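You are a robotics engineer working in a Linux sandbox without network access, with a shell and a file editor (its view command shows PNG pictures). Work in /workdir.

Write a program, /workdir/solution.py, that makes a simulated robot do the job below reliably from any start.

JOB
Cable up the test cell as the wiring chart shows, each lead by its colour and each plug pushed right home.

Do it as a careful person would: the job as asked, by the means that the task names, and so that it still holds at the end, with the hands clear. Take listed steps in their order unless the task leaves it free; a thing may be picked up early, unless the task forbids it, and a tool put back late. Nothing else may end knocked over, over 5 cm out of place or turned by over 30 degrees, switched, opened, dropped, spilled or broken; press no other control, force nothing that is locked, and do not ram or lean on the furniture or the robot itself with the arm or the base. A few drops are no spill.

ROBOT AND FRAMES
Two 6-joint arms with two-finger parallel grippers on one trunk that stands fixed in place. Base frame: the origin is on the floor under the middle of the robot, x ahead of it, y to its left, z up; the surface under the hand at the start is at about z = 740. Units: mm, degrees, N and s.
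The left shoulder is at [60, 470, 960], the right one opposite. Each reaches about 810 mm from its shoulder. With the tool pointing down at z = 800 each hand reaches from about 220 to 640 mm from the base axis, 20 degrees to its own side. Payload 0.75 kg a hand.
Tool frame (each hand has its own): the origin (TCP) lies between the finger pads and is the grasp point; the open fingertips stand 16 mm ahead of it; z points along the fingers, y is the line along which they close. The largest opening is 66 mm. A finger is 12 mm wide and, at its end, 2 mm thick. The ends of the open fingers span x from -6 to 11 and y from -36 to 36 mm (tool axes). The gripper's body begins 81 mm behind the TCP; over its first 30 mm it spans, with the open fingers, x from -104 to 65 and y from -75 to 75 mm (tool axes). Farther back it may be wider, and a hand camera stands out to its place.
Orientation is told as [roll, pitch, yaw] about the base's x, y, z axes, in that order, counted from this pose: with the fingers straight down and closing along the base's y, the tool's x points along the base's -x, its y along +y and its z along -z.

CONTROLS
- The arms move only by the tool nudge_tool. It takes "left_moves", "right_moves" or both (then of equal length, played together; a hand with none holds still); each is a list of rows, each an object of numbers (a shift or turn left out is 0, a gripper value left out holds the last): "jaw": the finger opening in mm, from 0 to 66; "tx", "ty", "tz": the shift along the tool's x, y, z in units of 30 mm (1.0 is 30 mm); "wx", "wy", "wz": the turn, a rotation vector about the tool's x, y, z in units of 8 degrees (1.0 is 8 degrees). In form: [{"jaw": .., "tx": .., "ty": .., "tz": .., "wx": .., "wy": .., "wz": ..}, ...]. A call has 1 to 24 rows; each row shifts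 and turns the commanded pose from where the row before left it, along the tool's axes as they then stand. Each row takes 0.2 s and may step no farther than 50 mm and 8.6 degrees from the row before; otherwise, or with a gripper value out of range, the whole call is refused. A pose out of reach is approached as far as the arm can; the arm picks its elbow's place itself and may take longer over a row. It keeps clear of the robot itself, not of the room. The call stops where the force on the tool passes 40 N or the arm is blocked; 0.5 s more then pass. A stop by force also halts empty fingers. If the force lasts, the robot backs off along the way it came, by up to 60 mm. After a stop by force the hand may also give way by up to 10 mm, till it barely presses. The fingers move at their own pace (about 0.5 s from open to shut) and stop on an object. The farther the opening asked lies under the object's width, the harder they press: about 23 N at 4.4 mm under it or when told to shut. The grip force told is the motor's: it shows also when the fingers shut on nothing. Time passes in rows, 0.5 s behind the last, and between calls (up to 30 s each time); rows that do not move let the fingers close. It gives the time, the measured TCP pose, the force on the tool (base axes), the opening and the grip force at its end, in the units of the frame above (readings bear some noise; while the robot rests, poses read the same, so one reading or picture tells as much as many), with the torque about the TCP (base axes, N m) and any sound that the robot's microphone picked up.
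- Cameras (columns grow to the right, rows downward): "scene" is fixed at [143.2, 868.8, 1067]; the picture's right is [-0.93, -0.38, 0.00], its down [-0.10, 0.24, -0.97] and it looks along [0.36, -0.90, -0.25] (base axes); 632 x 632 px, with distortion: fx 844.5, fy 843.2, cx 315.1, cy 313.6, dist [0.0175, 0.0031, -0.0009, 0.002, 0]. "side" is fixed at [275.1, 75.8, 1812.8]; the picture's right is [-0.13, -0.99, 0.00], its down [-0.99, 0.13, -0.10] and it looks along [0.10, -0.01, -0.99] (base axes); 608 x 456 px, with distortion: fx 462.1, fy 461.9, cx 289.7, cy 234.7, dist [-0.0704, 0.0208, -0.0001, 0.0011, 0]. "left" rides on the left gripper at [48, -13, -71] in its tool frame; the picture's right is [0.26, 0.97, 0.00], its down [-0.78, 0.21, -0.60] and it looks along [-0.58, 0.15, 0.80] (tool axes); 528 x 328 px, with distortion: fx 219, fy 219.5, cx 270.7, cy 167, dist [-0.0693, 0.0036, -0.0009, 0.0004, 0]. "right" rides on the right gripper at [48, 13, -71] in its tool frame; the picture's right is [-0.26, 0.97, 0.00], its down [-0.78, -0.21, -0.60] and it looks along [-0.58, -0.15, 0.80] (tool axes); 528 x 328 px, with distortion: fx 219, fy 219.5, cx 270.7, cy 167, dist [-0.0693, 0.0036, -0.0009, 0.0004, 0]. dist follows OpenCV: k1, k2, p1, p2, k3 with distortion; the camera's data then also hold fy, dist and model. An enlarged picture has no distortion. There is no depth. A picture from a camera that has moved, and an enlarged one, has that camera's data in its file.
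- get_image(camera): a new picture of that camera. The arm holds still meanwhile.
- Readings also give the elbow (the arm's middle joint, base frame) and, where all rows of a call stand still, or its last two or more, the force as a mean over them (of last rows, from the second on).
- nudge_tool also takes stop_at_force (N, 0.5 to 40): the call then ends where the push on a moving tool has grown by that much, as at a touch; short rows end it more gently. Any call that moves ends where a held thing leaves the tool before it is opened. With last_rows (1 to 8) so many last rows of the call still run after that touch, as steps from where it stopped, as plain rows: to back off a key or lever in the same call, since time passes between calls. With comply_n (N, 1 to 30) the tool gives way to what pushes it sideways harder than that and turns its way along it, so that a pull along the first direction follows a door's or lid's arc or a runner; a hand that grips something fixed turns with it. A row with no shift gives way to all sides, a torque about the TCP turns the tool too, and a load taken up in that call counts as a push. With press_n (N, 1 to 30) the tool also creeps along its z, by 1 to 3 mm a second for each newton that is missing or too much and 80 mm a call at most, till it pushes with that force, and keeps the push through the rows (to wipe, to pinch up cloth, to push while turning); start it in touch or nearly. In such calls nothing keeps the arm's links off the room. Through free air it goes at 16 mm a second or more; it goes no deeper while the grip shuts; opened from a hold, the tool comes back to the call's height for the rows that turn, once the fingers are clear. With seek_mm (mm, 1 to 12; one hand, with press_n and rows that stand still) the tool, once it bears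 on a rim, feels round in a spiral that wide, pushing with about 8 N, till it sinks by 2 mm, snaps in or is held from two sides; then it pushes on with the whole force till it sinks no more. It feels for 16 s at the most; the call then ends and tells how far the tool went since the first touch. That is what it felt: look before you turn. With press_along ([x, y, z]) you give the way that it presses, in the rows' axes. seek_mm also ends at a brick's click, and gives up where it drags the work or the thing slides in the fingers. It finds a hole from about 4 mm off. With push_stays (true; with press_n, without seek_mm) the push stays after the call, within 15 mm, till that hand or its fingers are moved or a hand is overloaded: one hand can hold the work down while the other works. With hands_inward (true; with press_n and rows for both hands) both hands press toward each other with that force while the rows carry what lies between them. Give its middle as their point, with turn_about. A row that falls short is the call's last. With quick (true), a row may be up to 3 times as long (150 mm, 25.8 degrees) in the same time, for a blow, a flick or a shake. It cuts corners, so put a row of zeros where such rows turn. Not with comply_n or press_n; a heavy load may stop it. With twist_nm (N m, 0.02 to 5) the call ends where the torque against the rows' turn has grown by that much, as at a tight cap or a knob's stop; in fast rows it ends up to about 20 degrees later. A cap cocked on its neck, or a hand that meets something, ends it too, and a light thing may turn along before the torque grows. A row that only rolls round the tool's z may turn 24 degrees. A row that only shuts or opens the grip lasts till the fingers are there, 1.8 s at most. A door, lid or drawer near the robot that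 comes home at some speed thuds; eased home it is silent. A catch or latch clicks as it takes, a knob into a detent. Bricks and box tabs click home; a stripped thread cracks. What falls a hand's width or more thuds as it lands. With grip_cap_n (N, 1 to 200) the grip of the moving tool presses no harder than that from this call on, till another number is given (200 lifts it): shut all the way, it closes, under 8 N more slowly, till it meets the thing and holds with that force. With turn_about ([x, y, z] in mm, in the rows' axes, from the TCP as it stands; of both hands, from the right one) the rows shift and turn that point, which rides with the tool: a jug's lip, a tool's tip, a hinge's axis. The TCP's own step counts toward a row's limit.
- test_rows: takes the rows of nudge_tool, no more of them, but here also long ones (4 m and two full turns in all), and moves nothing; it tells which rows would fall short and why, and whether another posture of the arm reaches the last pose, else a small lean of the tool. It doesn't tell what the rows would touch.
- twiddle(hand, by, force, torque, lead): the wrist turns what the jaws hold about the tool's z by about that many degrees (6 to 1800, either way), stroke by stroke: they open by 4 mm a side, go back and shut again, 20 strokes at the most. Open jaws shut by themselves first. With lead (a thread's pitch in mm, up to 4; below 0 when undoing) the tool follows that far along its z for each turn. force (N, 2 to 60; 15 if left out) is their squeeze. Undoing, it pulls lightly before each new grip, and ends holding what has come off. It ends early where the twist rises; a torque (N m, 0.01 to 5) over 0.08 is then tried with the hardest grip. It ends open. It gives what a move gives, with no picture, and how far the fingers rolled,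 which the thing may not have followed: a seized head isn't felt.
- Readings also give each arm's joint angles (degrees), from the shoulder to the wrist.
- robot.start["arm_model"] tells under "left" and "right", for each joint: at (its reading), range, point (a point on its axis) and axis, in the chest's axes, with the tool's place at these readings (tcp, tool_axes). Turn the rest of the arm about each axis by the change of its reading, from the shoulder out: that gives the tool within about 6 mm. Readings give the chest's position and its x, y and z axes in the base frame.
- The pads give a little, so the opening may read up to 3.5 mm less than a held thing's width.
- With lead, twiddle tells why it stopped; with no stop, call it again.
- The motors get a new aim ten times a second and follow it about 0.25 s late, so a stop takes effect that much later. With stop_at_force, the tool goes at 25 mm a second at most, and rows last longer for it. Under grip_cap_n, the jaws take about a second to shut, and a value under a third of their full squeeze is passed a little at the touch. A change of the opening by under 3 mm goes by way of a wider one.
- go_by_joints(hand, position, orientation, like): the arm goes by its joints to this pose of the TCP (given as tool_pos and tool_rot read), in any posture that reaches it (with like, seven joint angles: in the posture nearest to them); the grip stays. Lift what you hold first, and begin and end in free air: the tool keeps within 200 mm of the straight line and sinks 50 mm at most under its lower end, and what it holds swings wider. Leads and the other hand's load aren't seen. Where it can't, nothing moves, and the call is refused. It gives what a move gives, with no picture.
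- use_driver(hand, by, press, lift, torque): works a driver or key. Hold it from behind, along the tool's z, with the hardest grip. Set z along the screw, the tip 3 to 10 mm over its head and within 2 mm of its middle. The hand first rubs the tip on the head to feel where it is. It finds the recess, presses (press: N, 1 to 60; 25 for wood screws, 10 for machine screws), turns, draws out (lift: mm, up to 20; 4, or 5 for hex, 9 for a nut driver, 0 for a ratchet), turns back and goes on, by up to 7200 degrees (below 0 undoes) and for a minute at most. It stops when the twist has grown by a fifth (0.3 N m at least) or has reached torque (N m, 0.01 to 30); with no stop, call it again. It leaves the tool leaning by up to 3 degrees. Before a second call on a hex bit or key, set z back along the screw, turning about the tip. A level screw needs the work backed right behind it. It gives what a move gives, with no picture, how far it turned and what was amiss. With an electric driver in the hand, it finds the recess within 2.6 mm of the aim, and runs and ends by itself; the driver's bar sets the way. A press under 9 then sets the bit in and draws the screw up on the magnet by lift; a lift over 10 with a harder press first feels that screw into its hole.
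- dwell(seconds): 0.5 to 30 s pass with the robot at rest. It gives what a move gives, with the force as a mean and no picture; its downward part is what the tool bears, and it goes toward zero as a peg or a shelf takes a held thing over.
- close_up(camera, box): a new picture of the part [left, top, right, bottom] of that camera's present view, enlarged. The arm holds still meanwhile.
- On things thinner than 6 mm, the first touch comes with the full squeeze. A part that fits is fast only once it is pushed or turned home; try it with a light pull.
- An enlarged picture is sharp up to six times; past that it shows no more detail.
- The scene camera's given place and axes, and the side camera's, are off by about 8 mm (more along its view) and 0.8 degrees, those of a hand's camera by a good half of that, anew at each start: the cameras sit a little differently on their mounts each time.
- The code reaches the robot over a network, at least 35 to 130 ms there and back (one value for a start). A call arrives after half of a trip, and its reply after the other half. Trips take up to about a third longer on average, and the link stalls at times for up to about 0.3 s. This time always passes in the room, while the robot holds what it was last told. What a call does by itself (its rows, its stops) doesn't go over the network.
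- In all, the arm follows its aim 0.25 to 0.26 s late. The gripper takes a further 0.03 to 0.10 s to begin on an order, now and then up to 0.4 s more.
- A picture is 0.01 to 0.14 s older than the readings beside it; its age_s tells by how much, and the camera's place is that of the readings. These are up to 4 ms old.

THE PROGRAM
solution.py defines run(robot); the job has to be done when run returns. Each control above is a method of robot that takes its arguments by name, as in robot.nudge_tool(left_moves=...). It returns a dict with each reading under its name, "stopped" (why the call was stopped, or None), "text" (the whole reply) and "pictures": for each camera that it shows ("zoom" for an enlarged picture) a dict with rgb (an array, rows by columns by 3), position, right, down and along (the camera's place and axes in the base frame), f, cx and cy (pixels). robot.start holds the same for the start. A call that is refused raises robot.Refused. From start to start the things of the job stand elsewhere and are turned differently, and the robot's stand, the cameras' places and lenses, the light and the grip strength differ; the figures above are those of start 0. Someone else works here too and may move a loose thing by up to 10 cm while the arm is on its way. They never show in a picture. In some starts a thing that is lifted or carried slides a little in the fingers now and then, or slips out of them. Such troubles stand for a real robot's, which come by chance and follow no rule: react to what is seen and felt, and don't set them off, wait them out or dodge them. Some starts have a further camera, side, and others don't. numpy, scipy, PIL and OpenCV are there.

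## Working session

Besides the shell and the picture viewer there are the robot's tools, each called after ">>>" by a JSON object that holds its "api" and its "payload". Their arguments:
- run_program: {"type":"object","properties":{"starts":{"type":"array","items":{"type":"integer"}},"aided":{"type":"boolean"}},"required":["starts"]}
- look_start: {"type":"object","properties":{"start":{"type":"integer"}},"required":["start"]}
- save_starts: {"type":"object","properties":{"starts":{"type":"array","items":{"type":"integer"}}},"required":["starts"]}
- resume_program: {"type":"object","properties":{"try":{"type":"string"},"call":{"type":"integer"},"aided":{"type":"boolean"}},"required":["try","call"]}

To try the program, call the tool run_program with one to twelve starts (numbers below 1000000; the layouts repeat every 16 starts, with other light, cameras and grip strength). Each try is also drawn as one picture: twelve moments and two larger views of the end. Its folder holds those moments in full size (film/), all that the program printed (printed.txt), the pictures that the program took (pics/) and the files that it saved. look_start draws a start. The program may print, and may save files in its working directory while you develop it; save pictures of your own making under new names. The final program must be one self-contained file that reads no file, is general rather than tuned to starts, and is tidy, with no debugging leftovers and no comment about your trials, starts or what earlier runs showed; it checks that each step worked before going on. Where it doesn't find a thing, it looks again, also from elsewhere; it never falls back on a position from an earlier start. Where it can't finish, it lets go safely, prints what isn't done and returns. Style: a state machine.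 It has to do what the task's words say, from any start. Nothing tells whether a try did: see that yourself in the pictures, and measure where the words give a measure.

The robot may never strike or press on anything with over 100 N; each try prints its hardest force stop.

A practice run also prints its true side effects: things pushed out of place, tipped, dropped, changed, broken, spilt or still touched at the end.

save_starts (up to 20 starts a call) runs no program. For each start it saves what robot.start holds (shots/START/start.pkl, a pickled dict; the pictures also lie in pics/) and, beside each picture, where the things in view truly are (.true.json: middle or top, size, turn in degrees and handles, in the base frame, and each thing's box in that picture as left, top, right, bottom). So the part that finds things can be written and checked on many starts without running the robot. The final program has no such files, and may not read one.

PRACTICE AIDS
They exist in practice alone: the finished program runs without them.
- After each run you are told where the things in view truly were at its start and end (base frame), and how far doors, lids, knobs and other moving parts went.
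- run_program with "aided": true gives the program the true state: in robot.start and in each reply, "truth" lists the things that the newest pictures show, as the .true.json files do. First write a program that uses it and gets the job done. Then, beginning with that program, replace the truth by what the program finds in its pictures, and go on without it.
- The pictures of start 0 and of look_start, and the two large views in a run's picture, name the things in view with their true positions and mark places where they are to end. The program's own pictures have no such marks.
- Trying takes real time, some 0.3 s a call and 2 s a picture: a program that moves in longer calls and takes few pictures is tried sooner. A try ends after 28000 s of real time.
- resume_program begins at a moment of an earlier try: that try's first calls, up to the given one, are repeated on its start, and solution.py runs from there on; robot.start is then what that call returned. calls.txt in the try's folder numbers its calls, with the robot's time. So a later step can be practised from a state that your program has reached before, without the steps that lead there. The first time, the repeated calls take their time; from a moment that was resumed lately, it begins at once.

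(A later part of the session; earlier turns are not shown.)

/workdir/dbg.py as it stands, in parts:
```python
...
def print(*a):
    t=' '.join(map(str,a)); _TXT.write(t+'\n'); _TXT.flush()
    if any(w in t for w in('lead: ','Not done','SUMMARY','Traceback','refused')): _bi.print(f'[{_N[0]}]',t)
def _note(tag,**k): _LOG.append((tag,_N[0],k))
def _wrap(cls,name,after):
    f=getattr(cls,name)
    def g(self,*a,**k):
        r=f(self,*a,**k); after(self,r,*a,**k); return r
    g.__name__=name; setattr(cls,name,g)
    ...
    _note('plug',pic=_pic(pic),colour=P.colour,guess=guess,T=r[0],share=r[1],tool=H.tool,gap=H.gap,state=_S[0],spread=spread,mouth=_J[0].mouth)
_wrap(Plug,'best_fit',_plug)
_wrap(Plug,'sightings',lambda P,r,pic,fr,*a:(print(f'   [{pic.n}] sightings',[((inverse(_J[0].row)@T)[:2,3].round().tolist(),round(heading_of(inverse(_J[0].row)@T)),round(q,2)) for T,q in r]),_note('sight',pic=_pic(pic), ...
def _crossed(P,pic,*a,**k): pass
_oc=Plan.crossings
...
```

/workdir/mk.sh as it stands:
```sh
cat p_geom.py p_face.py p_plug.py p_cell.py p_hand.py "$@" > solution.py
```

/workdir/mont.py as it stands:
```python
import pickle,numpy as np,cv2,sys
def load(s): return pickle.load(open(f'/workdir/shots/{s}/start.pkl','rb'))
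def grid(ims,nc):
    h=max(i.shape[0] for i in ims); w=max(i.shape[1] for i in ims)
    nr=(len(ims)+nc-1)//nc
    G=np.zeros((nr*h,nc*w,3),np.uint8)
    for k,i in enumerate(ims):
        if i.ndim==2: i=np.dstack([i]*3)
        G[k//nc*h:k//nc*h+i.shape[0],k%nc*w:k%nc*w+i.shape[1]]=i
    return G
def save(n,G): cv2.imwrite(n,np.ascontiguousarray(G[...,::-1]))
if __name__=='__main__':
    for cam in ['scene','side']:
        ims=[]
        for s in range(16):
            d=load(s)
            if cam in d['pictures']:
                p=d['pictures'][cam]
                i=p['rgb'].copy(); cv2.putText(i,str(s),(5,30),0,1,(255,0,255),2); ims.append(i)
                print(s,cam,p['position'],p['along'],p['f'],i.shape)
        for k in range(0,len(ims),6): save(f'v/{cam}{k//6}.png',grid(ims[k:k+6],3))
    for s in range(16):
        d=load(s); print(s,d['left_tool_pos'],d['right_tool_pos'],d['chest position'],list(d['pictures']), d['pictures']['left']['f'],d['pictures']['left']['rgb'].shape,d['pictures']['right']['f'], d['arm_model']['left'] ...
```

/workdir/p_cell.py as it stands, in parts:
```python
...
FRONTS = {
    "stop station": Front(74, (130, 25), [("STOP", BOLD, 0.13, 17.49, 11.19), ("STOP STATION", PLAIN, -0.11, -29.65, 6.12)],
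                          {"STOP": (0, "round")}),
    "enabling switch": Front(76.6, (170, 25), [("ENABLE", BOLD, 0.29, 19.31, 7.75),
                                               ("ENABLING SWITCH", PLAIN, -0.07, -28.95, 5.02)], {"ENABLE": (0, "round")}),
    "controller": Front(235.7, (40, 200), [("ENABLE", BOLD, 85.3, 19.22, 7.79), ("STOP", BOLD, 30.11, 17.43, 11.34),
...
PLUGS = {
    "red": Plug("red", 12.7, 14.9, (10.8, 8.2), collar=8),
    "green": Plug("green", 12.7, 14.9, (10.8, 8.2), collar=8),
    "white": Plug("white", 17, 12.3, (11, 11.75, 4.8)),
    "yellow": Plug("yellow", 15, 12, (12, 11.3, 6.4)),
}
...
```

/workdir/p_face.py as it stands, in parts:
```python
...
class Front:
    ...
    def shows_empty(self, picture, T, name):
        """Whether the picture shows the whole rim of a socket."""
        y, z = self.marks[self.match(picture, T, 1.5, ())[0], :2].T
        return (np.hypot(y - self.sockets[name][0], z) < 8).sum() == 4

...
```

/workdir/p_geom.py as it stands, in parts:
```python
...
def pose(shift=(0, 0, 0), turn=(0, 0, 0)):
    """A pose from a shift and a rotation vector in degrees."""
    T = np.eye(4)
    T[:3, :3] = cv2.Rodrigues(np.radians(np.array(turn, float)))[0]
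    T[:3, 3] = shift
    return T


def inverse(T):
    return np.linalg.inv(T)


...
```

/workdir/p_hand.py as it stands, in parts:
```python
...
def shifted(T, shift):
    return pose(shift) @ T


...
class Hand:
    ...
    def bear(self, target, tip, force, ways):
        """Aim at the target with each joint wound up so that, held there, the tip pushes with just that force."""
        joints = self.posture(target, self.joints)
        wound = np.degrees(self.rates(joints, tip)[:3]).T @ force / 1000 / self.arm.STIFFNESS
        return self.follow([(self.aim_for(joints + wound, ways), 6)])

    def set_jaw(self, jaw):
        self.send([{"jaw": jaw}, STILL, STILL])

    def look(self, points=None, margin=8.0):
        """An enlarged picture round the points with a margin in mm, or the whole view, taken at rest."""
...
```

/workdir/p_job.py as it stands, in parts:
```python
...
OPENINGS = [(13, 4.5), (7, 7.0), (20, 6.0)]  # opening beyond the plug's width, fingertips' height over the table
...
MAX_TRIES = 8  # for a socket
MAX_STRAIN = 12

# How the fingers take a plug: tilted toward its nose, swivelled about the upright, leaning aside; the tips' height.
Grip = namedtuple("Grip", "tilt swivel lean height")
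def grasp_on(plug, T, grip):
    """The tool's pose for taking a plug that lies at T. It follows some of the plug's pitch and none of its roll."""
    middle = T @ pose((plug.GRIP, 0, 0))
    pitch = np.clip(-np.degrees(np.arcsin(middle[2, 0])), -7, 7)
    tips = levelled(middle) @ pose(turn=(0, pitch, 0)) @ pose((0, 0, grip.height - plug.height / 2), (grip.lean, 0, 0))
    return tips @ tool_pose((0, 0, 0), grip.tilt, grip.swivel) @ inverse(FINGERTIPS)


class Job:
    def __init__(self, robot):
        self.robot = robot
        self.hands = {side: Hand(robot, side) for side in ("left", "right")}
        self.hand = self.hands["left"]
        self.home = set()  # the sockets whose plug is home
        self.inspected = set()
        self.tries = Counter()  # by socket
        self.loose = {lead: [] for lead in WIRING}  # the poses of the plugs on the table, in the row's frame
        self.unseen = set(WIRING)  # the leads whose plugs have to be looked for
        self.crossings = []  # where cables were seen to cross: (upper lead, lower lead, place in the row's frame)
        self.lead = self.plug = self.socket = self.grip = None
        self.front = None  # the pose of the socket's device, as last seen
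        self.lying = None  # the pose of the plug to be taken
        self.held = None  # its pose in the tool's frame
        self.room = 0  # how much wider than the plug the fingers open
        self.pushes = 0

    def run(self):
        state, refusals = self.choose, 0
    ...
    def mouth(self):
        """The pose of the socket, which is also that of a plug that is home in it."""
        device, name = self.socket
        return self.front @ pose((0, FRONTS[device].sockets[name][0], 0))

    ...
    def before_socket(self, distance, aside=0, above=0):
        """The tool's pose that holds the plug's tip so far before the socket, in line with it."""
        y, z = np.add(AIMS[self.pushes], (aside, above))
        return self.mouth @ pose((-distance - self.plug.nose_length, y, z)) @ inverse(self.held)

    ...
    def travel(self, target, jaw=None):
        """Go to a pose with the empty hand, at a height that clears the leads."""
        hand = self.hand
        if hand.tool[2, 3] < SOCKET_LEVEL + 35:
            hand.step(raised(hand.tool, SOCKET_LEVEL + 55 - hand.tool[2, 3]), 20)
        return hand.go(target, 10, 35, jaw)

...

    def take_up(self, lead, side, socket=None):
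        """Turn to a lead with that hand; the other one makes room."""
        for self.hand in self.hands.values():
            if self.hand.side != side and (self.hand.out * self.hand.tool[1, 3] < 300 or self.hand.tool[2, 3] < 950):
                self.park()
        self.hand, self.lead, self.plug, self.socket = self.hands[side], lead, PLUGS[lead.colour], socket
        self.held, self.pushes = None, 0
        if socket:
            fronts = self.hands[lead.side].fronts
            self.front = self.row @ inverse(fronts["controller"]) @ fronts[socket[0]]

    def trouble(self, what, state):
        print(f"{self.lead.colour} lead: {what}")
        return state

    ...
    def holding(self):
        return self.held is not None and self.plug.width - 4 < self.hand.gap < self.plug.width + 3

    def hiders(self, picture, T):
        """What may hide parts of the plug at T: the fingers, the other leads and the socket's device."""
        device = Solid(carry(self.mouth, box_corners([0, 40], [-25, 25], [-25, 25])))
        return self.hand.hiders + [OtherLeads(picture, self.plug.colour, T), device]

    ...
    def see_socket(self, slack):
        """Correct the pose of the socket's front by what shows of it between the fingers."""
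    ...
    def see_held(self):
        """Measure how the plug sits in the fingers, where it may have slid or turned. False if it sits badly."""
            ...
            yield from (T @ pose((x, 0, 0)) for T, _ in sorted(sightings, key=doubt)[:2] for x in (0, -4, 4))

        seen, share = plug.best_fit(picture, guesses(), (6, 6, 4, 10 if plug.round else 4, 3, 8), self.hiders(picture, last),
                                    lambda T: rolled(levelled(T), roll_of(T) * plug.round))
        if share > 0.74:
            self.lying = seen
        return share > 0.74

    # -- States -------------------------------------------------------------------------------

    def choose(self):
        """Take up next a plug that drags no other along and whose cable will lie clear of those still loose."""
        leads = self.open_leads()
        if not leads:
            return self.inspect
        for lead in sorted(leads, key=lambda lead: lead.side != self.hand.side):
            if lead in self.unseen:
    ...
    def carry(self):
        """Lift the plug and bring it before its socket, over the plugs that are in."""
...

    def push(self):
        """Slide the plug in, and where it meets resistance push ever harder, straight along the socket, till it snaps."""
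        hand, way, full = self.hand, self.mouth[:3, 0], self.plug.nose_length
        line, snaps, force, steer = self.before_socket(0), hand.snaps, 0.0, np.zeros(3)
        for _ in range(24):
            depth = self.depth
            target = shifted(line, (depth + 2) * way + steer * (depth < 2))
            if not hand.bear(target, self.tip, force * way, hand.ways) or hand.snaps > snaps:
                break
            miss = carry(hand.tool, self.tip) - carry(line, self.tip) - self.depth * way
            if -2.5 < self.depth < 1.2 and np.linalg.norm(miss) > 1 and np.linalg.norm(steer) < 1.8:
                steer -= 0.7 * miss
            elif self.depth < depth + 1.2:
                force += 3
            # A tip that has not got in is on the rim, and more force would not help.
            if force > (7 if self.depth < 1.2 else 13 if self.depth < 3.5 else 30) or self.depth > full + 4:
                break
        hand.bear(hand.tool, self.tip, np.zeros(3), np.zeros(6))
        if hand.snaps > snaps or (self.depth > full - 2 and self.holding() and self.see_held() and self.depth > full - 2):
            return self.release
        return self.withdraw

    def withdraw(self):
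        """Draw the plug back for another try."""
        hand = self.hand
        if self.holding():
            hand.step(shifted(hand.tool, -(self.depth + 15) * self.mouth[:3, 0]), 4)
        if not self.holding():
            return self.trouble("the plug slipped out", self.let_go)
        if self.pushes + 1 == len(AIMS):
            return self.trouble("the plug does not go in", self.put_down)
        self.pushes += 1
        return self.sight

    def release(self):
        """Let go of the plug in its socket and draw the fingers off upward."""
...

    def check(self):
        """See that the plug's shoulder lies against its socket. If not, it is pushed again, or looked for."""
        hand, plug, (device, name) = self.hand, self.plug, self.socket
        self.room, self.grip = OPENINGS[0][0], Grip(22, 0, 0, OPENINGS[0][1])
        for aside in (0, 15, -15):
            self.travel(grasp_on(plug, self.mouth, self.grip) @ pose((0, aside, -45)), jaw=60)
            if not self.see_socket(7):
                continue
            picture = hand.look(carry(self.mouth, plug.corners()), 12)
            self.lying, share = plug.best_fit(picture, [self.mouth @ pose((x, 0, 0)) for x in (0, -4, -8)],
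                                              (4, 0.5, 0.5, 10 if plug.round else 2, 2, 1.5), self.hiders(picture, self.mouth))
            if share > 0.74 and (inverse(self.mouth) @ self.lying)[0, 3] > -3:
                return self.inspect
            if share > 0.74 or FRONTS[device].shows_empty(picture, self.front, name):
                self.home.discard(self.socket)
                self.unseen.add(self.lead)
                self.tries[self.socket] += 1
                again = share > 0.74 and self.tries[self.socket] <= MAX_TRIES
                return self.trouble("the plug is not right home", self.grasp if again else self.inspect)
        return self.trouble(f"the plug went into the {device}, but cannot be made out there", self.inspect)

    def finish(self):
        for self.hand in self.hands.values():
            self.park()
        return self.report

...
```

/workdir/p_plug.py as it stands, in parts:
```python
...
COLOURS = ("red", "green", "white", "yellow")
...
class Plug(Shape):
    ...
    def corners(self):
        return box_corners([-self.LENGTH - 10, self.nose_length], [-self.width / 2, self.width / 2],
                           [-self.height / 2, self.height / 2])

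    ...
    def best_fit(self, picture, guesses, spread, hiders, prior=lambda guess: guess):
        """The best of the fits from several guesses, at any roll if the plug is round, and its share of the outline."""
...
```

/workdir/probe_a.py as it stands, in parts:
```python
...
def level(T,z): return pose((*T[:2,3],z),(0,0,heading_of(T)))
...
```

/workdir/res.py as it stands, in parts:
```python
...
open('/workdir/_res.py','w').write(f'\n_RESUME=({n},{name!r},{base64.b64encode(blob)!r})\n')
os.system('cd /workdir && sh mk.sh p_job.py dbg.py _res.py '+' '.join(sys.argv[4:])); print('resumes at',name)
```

View /workdir/v/m.png

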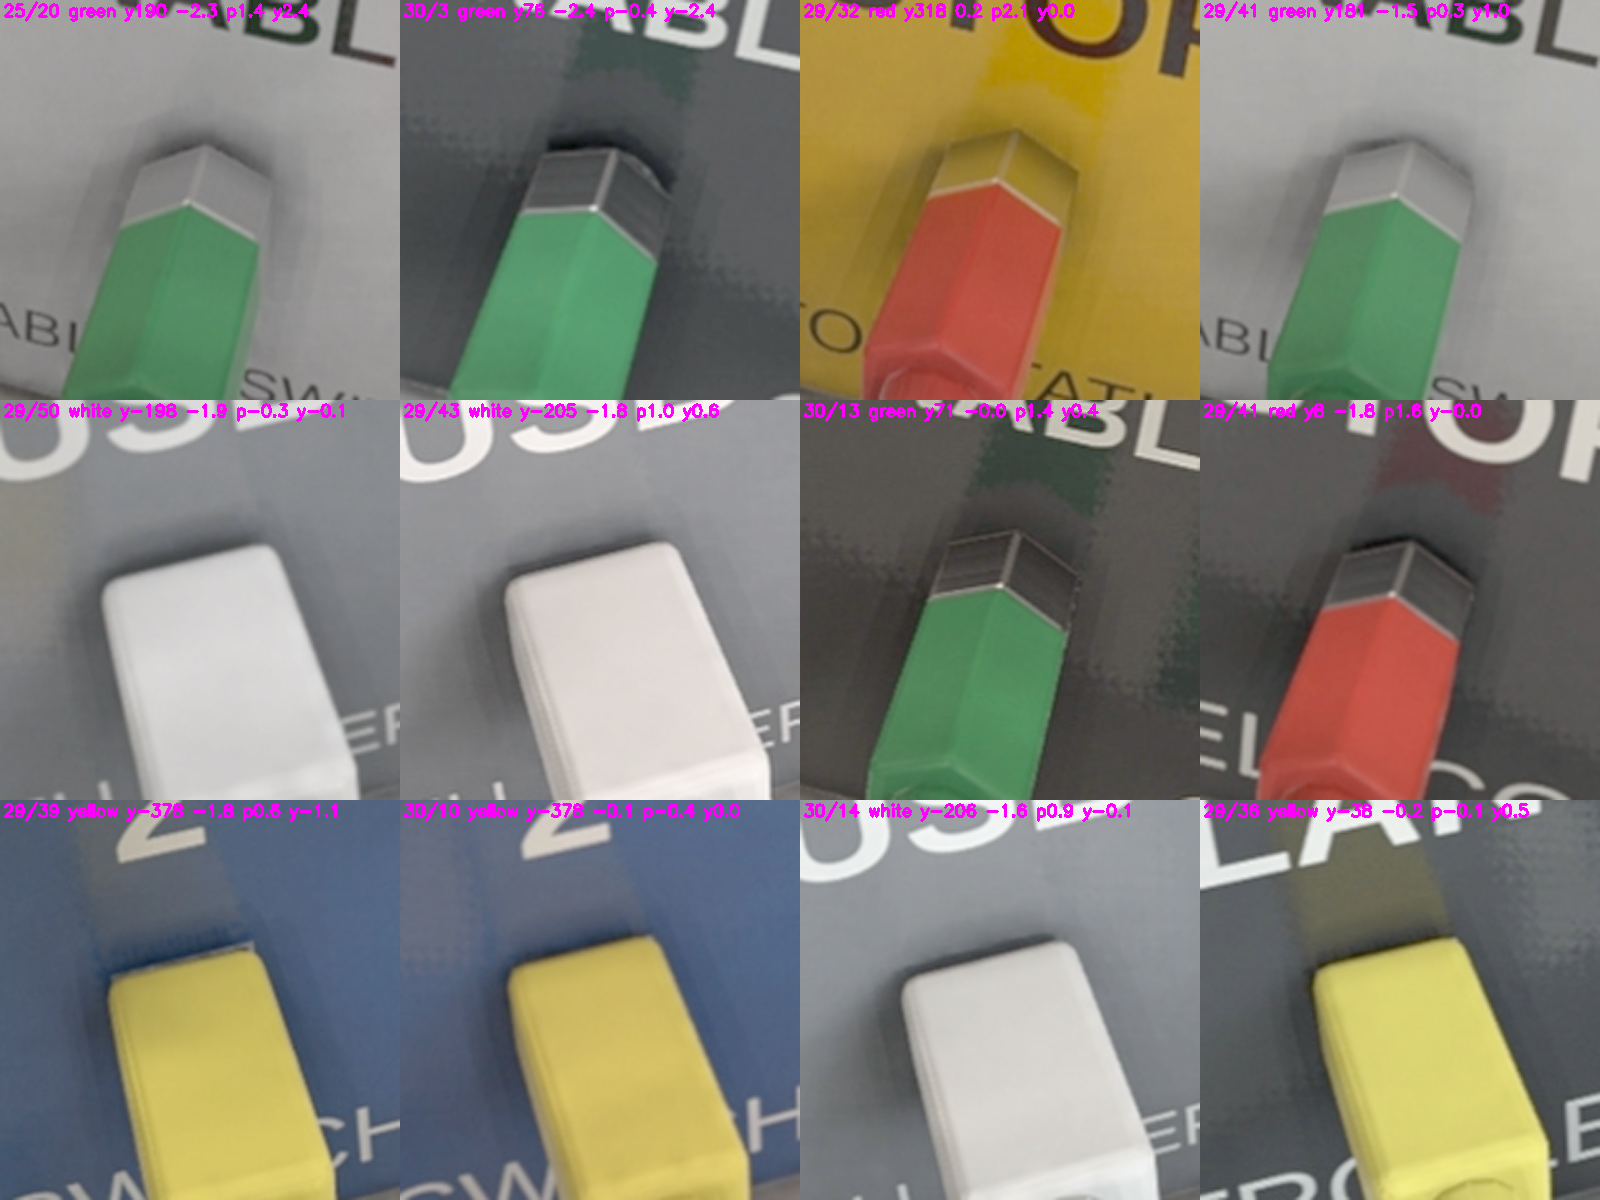

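```bash
cd /workdir; cat > seat5.py <<'E'
from dev import *
rows=[]
for d in sorted(glob.glob('runs/02[589]_*')+glob.glob('runs/030_*')):
    L=pickle.load(open(d+'/log.pkl','rb'))
    B={}; order=[]; hist=[]
    for t,n,k in L['log']:
        if t=='bear':
            hist.append((n,k))
            if k['relax'] and len(hist)>2:
                B[k['socket']]=hist; hist=[]; order=[s for s in order if s!=k['socket']]+[k['socket']]
        if t=='plug' and k['state']=='check' and k['share']>.74:
            M=k['mouth']; S=inverse(M); Q=S@k['T']; e=carry(S,k['pic']['pose'][:3,3]); q=Q[:3,3]; ray=q-e; x=q[0]-q[2]*ray[0]/ray[2]
            sock=min([s for s in B if B[s][-1][1]['colour']==k['colour']],key=lambda s:np.linalg.norm(B[s][-1][1]['S'][:3,3]-M[:3,3]))
            h=B[sock]; first=[s for s in order if B[s][-1][1]['colour']==k['colour']][0]==sock
            f=PLUGS[k['colour']].nose_length
            rows.append((x,d[5:],k['colour'],sock[0][:4],first,h[-2][0],h[-2][1]['force'],*[np.round(b['nose']-(f,0,0),1) for n,b in h[-3:]],(h[-2][1]['F']@M[:3,:3]).round(),(h[-1][1]['F']@M[:3,:3]).round()))
rows.sort(key=lambda r:r[0])
for r in rows[:32]+rows[-12:]: print(f'{r[0]:.1f}',*r[1:])
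for first in (True,False): 
    a=np.array([r[0] for r in rows if r[4]==first]); print('first',first,len(a),a.mean(),a.std())
for c in COLOURS:
    a=np.array([(r[0],r[6],r[7][0],r[8][0],r[9][0],r[9][0]-r[8][0],r[8][0]-r[7][0],r[11][0]) for r in rows if r[2]==c]); print(c,a.mean(0),np.corrcoef(a.T)[0])
E
python3 seat5.py
```

```text
-2.4 030_start3 green cont True 197 18.0 [-3.1 -1.3 -0. ] [ 0.4 -1.4  0.2] [ 0.5 -0.6  0.2] [-21.  10.  -2.] [-5.  5. -0.]
-2.3 025_start20 green enab True 266 15.000000000000004 [-2.4 -0.7  0. ] [-1.  -0.5 -0.1] [-0.9 -0.4  0. ] [-20.   5.  -2.] [ 0. -1. -2.]
-1.9 029_start50 white cell True 132 21.0 [-5.1  0.8 -0.8] [-2.8  0.7 -0.4] [-2.5  0.7 -0.4] [-16.  -7.  -3.] [ 0. -0. -1.]
-1.8 029_start39 yellow netw True 135 17.999999999999996 [-3.   0.5 -0.9] [-0.2  0.4 -0.8] [ 0.1  0.4 -0.8] [-18.  -4.  -1.] [-1. -1. -1.]
-1.8 029_start43 white cell False 206 20.999999999999996 [-3.5 -0.2 -0.4] [-1.1 -0.5 -0.2] [-0.8  0.4 -0.4] [-16.  -8.  -1.] [ 1.  2. -1.]
-1.8 029_start41 red cont True 307 12.0 [-4.   0.2  0.1] [-0.9  0.5  0.3] [-1.1 -0.3  0.4] [-16.  10.   2.] [-1.  2. -2.]
-1.7 028_start25 white cont True 124 21.000000000000004 [-4.3  1.  -0.4] [-2.1  0.9 -0.1] [-1.7  0.6 -0.2] [-13.  -6.  -2.] [-3. -4. -3.]
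-1.6 030_start14 white cell False 166 18.0 [-2.1  0.3  0.2] [-0.7  0.6  0.4] [-0.5  0.8  0.4] [-16.  -8.  -0.] [-1.  0. -1.]
-1.6 028_start34 yellow cont True 198 21.0 [-3.1  1.1 -0.6] [-0.3  1.1 -0.3] [ 0.4  0.8 -0.2] [-18. -14.   0.] [-4. -6.  1.]
-1.5 025_start20 white cell False 390 24.0 [-3.8  0.6 -0.4] [-1.3  0.5  0. ] [-1.1  0.6 -0.1] [-16.  -7.  -5.] [ 4.  4. -4.]
-1.5 025_start18 red stop False 366 12.0 [-1.6 -0.4 -0.2] [ 0.  -0.6 -0. ] [ 0.2 -0.6 -0. ] [-15.   1.   1.] [ 3. -1. -1.]
-1.5 029_start41 green enab False 274 12.0 [-2.9 -0.2  0. ] [-1.2 -0.1  0. ] [-0.9 -0.5 -0. ] [-18.   5.   1.] [ 6. -4. -0.]
-1.5 029_start39 green enab False 247 14.999999999999998 [-3.  -0.2 -0.9] [-0.3  0.2 -0.7] [-0.2  0.3 -0.5] [-13.   1.  -2.] [ 4. -2. -2.]
-1.4 028_start22 green cont True 241 14.999999999999998 [-3.7 -0.4  0.3] [-0.5 -0.3  0.5] [-0.3 -0.5  0.5] [-18.   8.   1.] [-2.  1. -2.]
-1.4 028_start31 red cont True 272 15.0 [-3.8 -0.5  0.4] [-1.3 -0.3  0.6] [-1.2 -0.5  0.6] [-15.   5.   1.] [ 7. -6. -2.]
-1.4 025_start23 red stop True 203 15.000000000000004 [-2.6 -0.  -0.8] [ 0.2  0.1 -0.6] [ 0.3  0.2 -0.6] [-18.   3.  -2.] [ 5. -2.  0.]
-1.4 028_start29 white cell False 128 18.0 [-2.5  0.6 -0.8] [-0.9  0.6 -0.7] [-0.6  0.5 -0.6] [-16.  -9.   1.] [-2. -3. -0.]
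-1.4 025_start16 green cont True 131 12.000000000000002 [-1.6 -1.2 -0.3] [-0.2 -1.  -0.1] [ 0.2 -0.6 -0.1] [-22.  10.   1.] [ 4. -2.  1.]
-1.4 025_start16 white cell True 314 21.0 [-4.2  1.1 -0.5] [-1.3  0.9 -0.1] [-0.9  0.2 -0. ] [-15.  -8.  -2.] [ 1.  3. -1.]
-1.4 028_start34 green enab False 423 15.0 [-2.4 -0.1  0.8] [-1.6 -0.1  0.7] [-1.5 -0.2  0.7] [-17.   4.   0.] [ 3. -2. -3.]
-1.4 028_start31 white cont False 163 20.999999999999996 [-3.7  0.5 -0.6] [-0.4  0.1 -0.1] [-0.2  0.5 -0.1] [-16. -11.  -3.] [0. 4. 0.]
-1.3 028_start29 green cont True 281 18.0 [-3.2 -0.9  0.2] [-1.  -1.   0.2] [-0.9 -0.4  0.1] [-20.   8.  -2.] [ 1. -1. -3.]
-1.3 025_start16 red cont False 206 15.000000000000004 [-2.9 -0.9  1. ] [-2.  -1.   0.9] [-2.  -0.4  1. ] [-21.  12.   0.] [ 9. -9.  0.]
-1.3 028_start28 green enab False 338 12.0 [-1.3 -0.4 -0.4] [-0.2 -0.4 -0.5] [ 0.  -0.3 -0.3] [-19.   6.   1.] [-3.  2. -5.]
-1.3 028_start35 white cell True 290 20.999999999999996 [-2.7  0.8  0. ] [-0.9  0.5 -0.1] [-0.7  0.6 -0.1] [-15.  -6.  -2.] [ 3.  4. -1.]
-1.3 025_start20 white cont True 90 21.0 [-3.8  0.2 -0.1] [-0.7  0.3  0.1] [-0.4  0.6 -0. ] [-16. -11.  -0.] [-1.  0. -1.]
-1.3 025_start11 red cont True 296 20.999999999999996 [-3.3 -1.6  0.1] [-0.8 -1.6  0.2] [-0.9 -0.5  0.2] [-20.   8.  -2.] [-1.  1. -3.]
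-1.3 025_start18 yellow netw True 158 18.0 [-3.3  0.3  0.2] [-0.4  0.2  1.2] [-0.1  0.2  1.2] [-15.  -3.  -1.] [ 4.  2. -1.]
-1.3 029_start37 yellow cont True 188 21.000000000000004 [-2.5  0.7 -0.3] [-0.3  0.7 -0. ] [ 0.5  0.6 -0.4] [-18. -16.  -1.] [ 7. 11. -1.]
-1.3 029_start47 green cont True 143 18.0 [-3.5  0.2  0.1] [-1.4  0.1  0.2] [-0.9  0.   0.2] [-20.   8.  -1.] [ 4. -3. -1.]
-1.3 028_start33 white cont True 92 24.0 [-3.7  1.6  0. ] [-0.8  1.3  0.1] [-0.5  0.5  0.3] [-16.  -8.  -4.] [-1. -4. -3.]
-1.3 030_start7 white cont True 126 21.0 [-3.4  0.2 -0.5] [-0.7  0.3 -0.1] [-0.4  0.3 -0.3] [-15.  -8.  -1.] [ 3.  4. -2.]
0.1 030_start3 yellow cont False 572 20.999999999999996 [-3.4  0.5 -0.6] [1.  0.5 0.4] [1.1 0.4 0.7] [-11.  -3.  -1.] [-4. -9. -4.]
0.1 029_start32 yellow cont False 282 27.0 [-2.4  1.5 -0.8] [ 0.8  1.5 -0.5] [ 1.   0.6 -0.4] [-22. -17.  -3.] [-4. -7. -1.]
0.1 028_start24 green cont False 299 14.999999999999996 [-1.2 -0.4  0.5] [ 1.4 -0.2  0.6] [ 1.3 -0.5  0.6] [-17.   7.   3.] [ 6. -4. -2.]
0.1 028_start28 yellow netw False 228 14.999999999999998 [-0.8  0.1 -0.1] [ 0.9  0.2 -0.1] [ 0.8  0.2 -0. ] [-19.  -4.   1.] [1. 1. 1.]
0.1 029_start50 yellow netw True 95 18.0 [-3.   0.7 -0.2] [0.7 1.  0.6] [0.9 1.  0.5] [-13.  -2.  -2.] [ 1.  1. -1.]
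0.1 029_start43 yellow cont True 136 20.999999999999993 [-2.7 -0.4 -0.9] [ 1.2 -0.8 -0.8] [ 0.8  0.1 -0.6] [-13.  -8.  -1.] [-1. -4. -1.]
0.2 028_start34 green cont True 388 18.0 [-2.5  0.   0.1] [ 0.1 -0.1  0.1] [-0.  -0.4  0.2] [-23.  10.   0.] [-1.  1. -5.]
0.2 029_start50 green enab False 323 15.000000000000004 [-1.3 -0.2  0.2] [1.1 0.  0.1] [ 1.  -0.2  0.2] [-21.   6.  -0.] [ 2. -1. -1.]
0.2 029_start32 red stop True 170 11.999999999999998 [-0.7 -0.6  0.6] [ 1.4 -0.6  0.5] [ 1.3 -0.5  0.4] [-16.   1.   2.] [ 2. -0.  0.]
0.3 030_start14 yellow netw False 303 18.0 [-0.9 -0.2  0.7] [ 1.3 -0.   0.6] [1.5 0.1 0.5] [-18.  -4.  -2.] [ 3.  2. -0.]
0.3 028_start31 green enab False 308 12.000000000000002 [-0.8 -0.4 -0.1] [ 1.3 -0.5 -0.1] [ 1.6 -0.6 -0.1] [-20.   6.   2.] [ 3. -3.  3.]
0.9 025_start18 green cont False 492 18.0 [-3.8 -0.4  0.7] [-0.1 -0.5  2.4] [ 0.1 -0.7  2.4] [-17.   8.   1.] [ 5. -6. -2.]
first True 151 -0.6034820760674114 0.5089222661433261
first False 152 -0.5522854636761128 0.45807515910424007
red [-0.66 14.41 -1.97  0.29  0.32  0.03  2.26  0.37] [ 1.    0.01  0.4   0.49  0.43 -0.28 -0.01 -0.22]
green [-0.59 14.53 -2.08  0.29  0.34  0.05  2.37  1.01] [ 1.   -0.02  0.36  0.63  0.61 -0.25  0.2   0.13]
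white [-0.75 21.24 -3.05 -0.12  0.03  0.15  2.94  0.8 ] [ 1.    0.13  0.36  0.76  0.74 -0.33  0.25  0.04]
yellow [-0.33 20.21 -2.34  0.51  0.71  0.2   2.85  0.62] [ 1.   -0.04  0.34  0.54  0.52 -0.38 -0.   -0.1 ]
```

```bash
cd /workdir; cp p_job.py p_job_030.py; python3 - <<'E'
s=open('p_job.py').read()
old=s[s.index("    def push(self):"):s.index("    def withdraw(self):")]
new='''    def push(self):
        """Slide the plug in, and where it meets resistance push ever harder, straight along the socket, till it snaps."""
        hand, way, full = self.hand, self.mouth[:3, 0], self.plug.nose_length
        line, snaps, steer = self.before_socket(0), hand.snaps, np.zeros(3)
        self.force = 0
        for _ in range(24):
            depth = self.depth
            if not self.press_on(steer * (depth < 2)):
                break
            if hand.snaps > snaps:
                return self.seat
            miss = carry(hand.tool, self.tip) - carry(line, self.tip) - self.depth * way
            if -2.5 < self.depth < 1.2 and np.linalg.norm(miss) > 1 and np.linalg.norm(steer) < 1.8:
                steer -= 0.7 * miss
            elif self.depth < depth + 1.2:
                self.force += 3
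            # A tip that has not got in is on the rim, and more force would not help.
            if self.force > (7 if self.depth < 1.2 else 13 if self.depth < 3.5 else 30) or self.depth > full + 4:
                break
        hand.relax()
        if hand.snaps > snaps or (self.depth > full - 2 and self.holding() and self.see_held() and self.depth > full - 2):
            return self.release
        return self.withdraw

    def seat(self):
        """The snap comes a little short of home: push on till the plug goes no deeper."""
        self.force = np.clip(self.force + 3, 20, 27)
        for _ in range(3):
            depth = self.depth
            if not self.press_on() or self.depth < depth + 0.4:
                break
        self.hand.relax()
        return self.release

'''
s=s.replace(old,new)
s=s.replace('''    def take_up(self, lead, side, socket=None):''','''    def press_on(self, aside=0):
        """Lead the plug 2 mm deeper along the socket, with the present force behind it. False if that was stopped."""
        way = self.mouth[:3, 0]
        return self.hand.bear(shifted(self.before_socket(-self.depth - 2), aside + np.zeros(3)), self.tip, self.force * way, self.hand.ways)

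    def take_up(self, lead, side, socket=None):''')
s=s.replace('''        self.pushes = 0

    def run''','''        self.pushes = 0  # that have failed since it was taken
        self.force = 0  # of the push

    def run''')
s=s.replace('''        self.tries = Counter()  # by socket
''','''        self.tries, self.repushes = Counter(), Counter()  # by socket
''')
old=s[s.index("    def check(self):"):s.index("    def finish(self):")]
new='''    def check(self):
        """See that the plug's shoulder lies against its socket. If not, it is pushed again, or looked for."""
        hand, plug, (device, name) = self.hand, self.plug, self.socket
        self.room, self.grip = OPENINGS[0][0], Grip(22, 0, 0, OPENINGS[0][1])
        for aside in (0, 15, -15):
            self.travel(grasp_on(plug, self.mouth, self.grip) @ pose((0, aside, -45)), jaw=60)
            if not self.see_socket(7):
                continue
            gap = self.see_gap()
            # What a firm push does not close is an error of the view.
            if gap is not None and gap < MAX_GAP + 0.5 * self.repushes[self.socket]:
                return self.inspect
            if gap is not None or FRONTS[device].shows_empty(hand.picture, self.front, name):
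                self.home.discard(self.socket)
                self.unseen.add(self.lead)
                self.repushes[self.socket] += 1
                again = gap is not None and self.repushes[self.socket] <= 3
                return self.trouble("the plug is not right home", self.grasp if again else self.inspect)
        return self.trouble(f"the plug went into the {device}, but cannot be made out there", self.inspect)

'''
s=s.replace(old,new)
s=s.replace('''    # -- States ---''','''    def see_gap(self):
        """How far the shoulder of the plug in the socket stands off the front; None if no plug is made out there."""
        plug = self.plug
        picture = self.hand.look(carry(self.mouth, plug.corners()), 12)
        self.lying, share = plug.best_fit(picture, [self.mouth @ pose((x, 0, 0)) for x in (0, -4, -8)],
                                          (4, 0.5, 0.5, 10 if plug.round else 2, 2, 1.5), self.hiders(picture, self.mouth))
        if share < 0.74:
            return None
        # The distance from the camera is the least sure part: take the line of sight where it meets the socket's level.
        eye, shoulder = carry(inverse(self.mouth), [picture.eye, self.lying[:3, 3]])
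        return shoulder[2] * (eye - shoulder)[0] / (eye - shoulder)[2] - shoulder[0]

    # -- States ---''')
s=s.replace('''MAX_STRAIN = 12
''','''MAX_STRAIN = 12
MAX_GAP = 1.0  # between a plug that is home and its device
''')
open('p_job.py','w').write(s)
h=open('p_hand.py').read()
h=h.replace('''    def set_jaw(self, jaw):''','''    def relax(self):
        """Take the push off without moving."""
        self.bear(self.tool, np.zeros(3), np.zeros(3), np.zeros(6))

    def set_jaw(self, jaw):''')
open('p_hand.py','w').write(h)
d=open('dbg.py').read()
d=d.replace("_wrap(Plug,'best_fit',_plug)\n","_wrap(Plug,'best_fit',_plug)\n_wrap(Job,'see_gap',lambda J,r:(print('   GAP',J.lead.colour,J.socket[0],r),_note('gap',gap=r,colour=J.lead.colour,socket=J.socket)))\n")
open('dbg.py','w').write(d)
E
grep -n "def before_socket" -A5 p_job.py; sh mk.sh p_job.py dbg.py; python3 -c "import solution"; rm -f log.txt
```

```text
109:    def before_socket(self, distance, aside=0, above=0):
110-        """The tool's pose that holds the plug's tip so far before the socket, in line with it."""
111-        y, z = np.add(AIMS[self.pushes], (aside, above))
112-        return self.mouth @ pose((-distance - self.plug.nose_length, y, z)) @ inverse(self.held)
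113-
114-    def free_spot(self, y):
```

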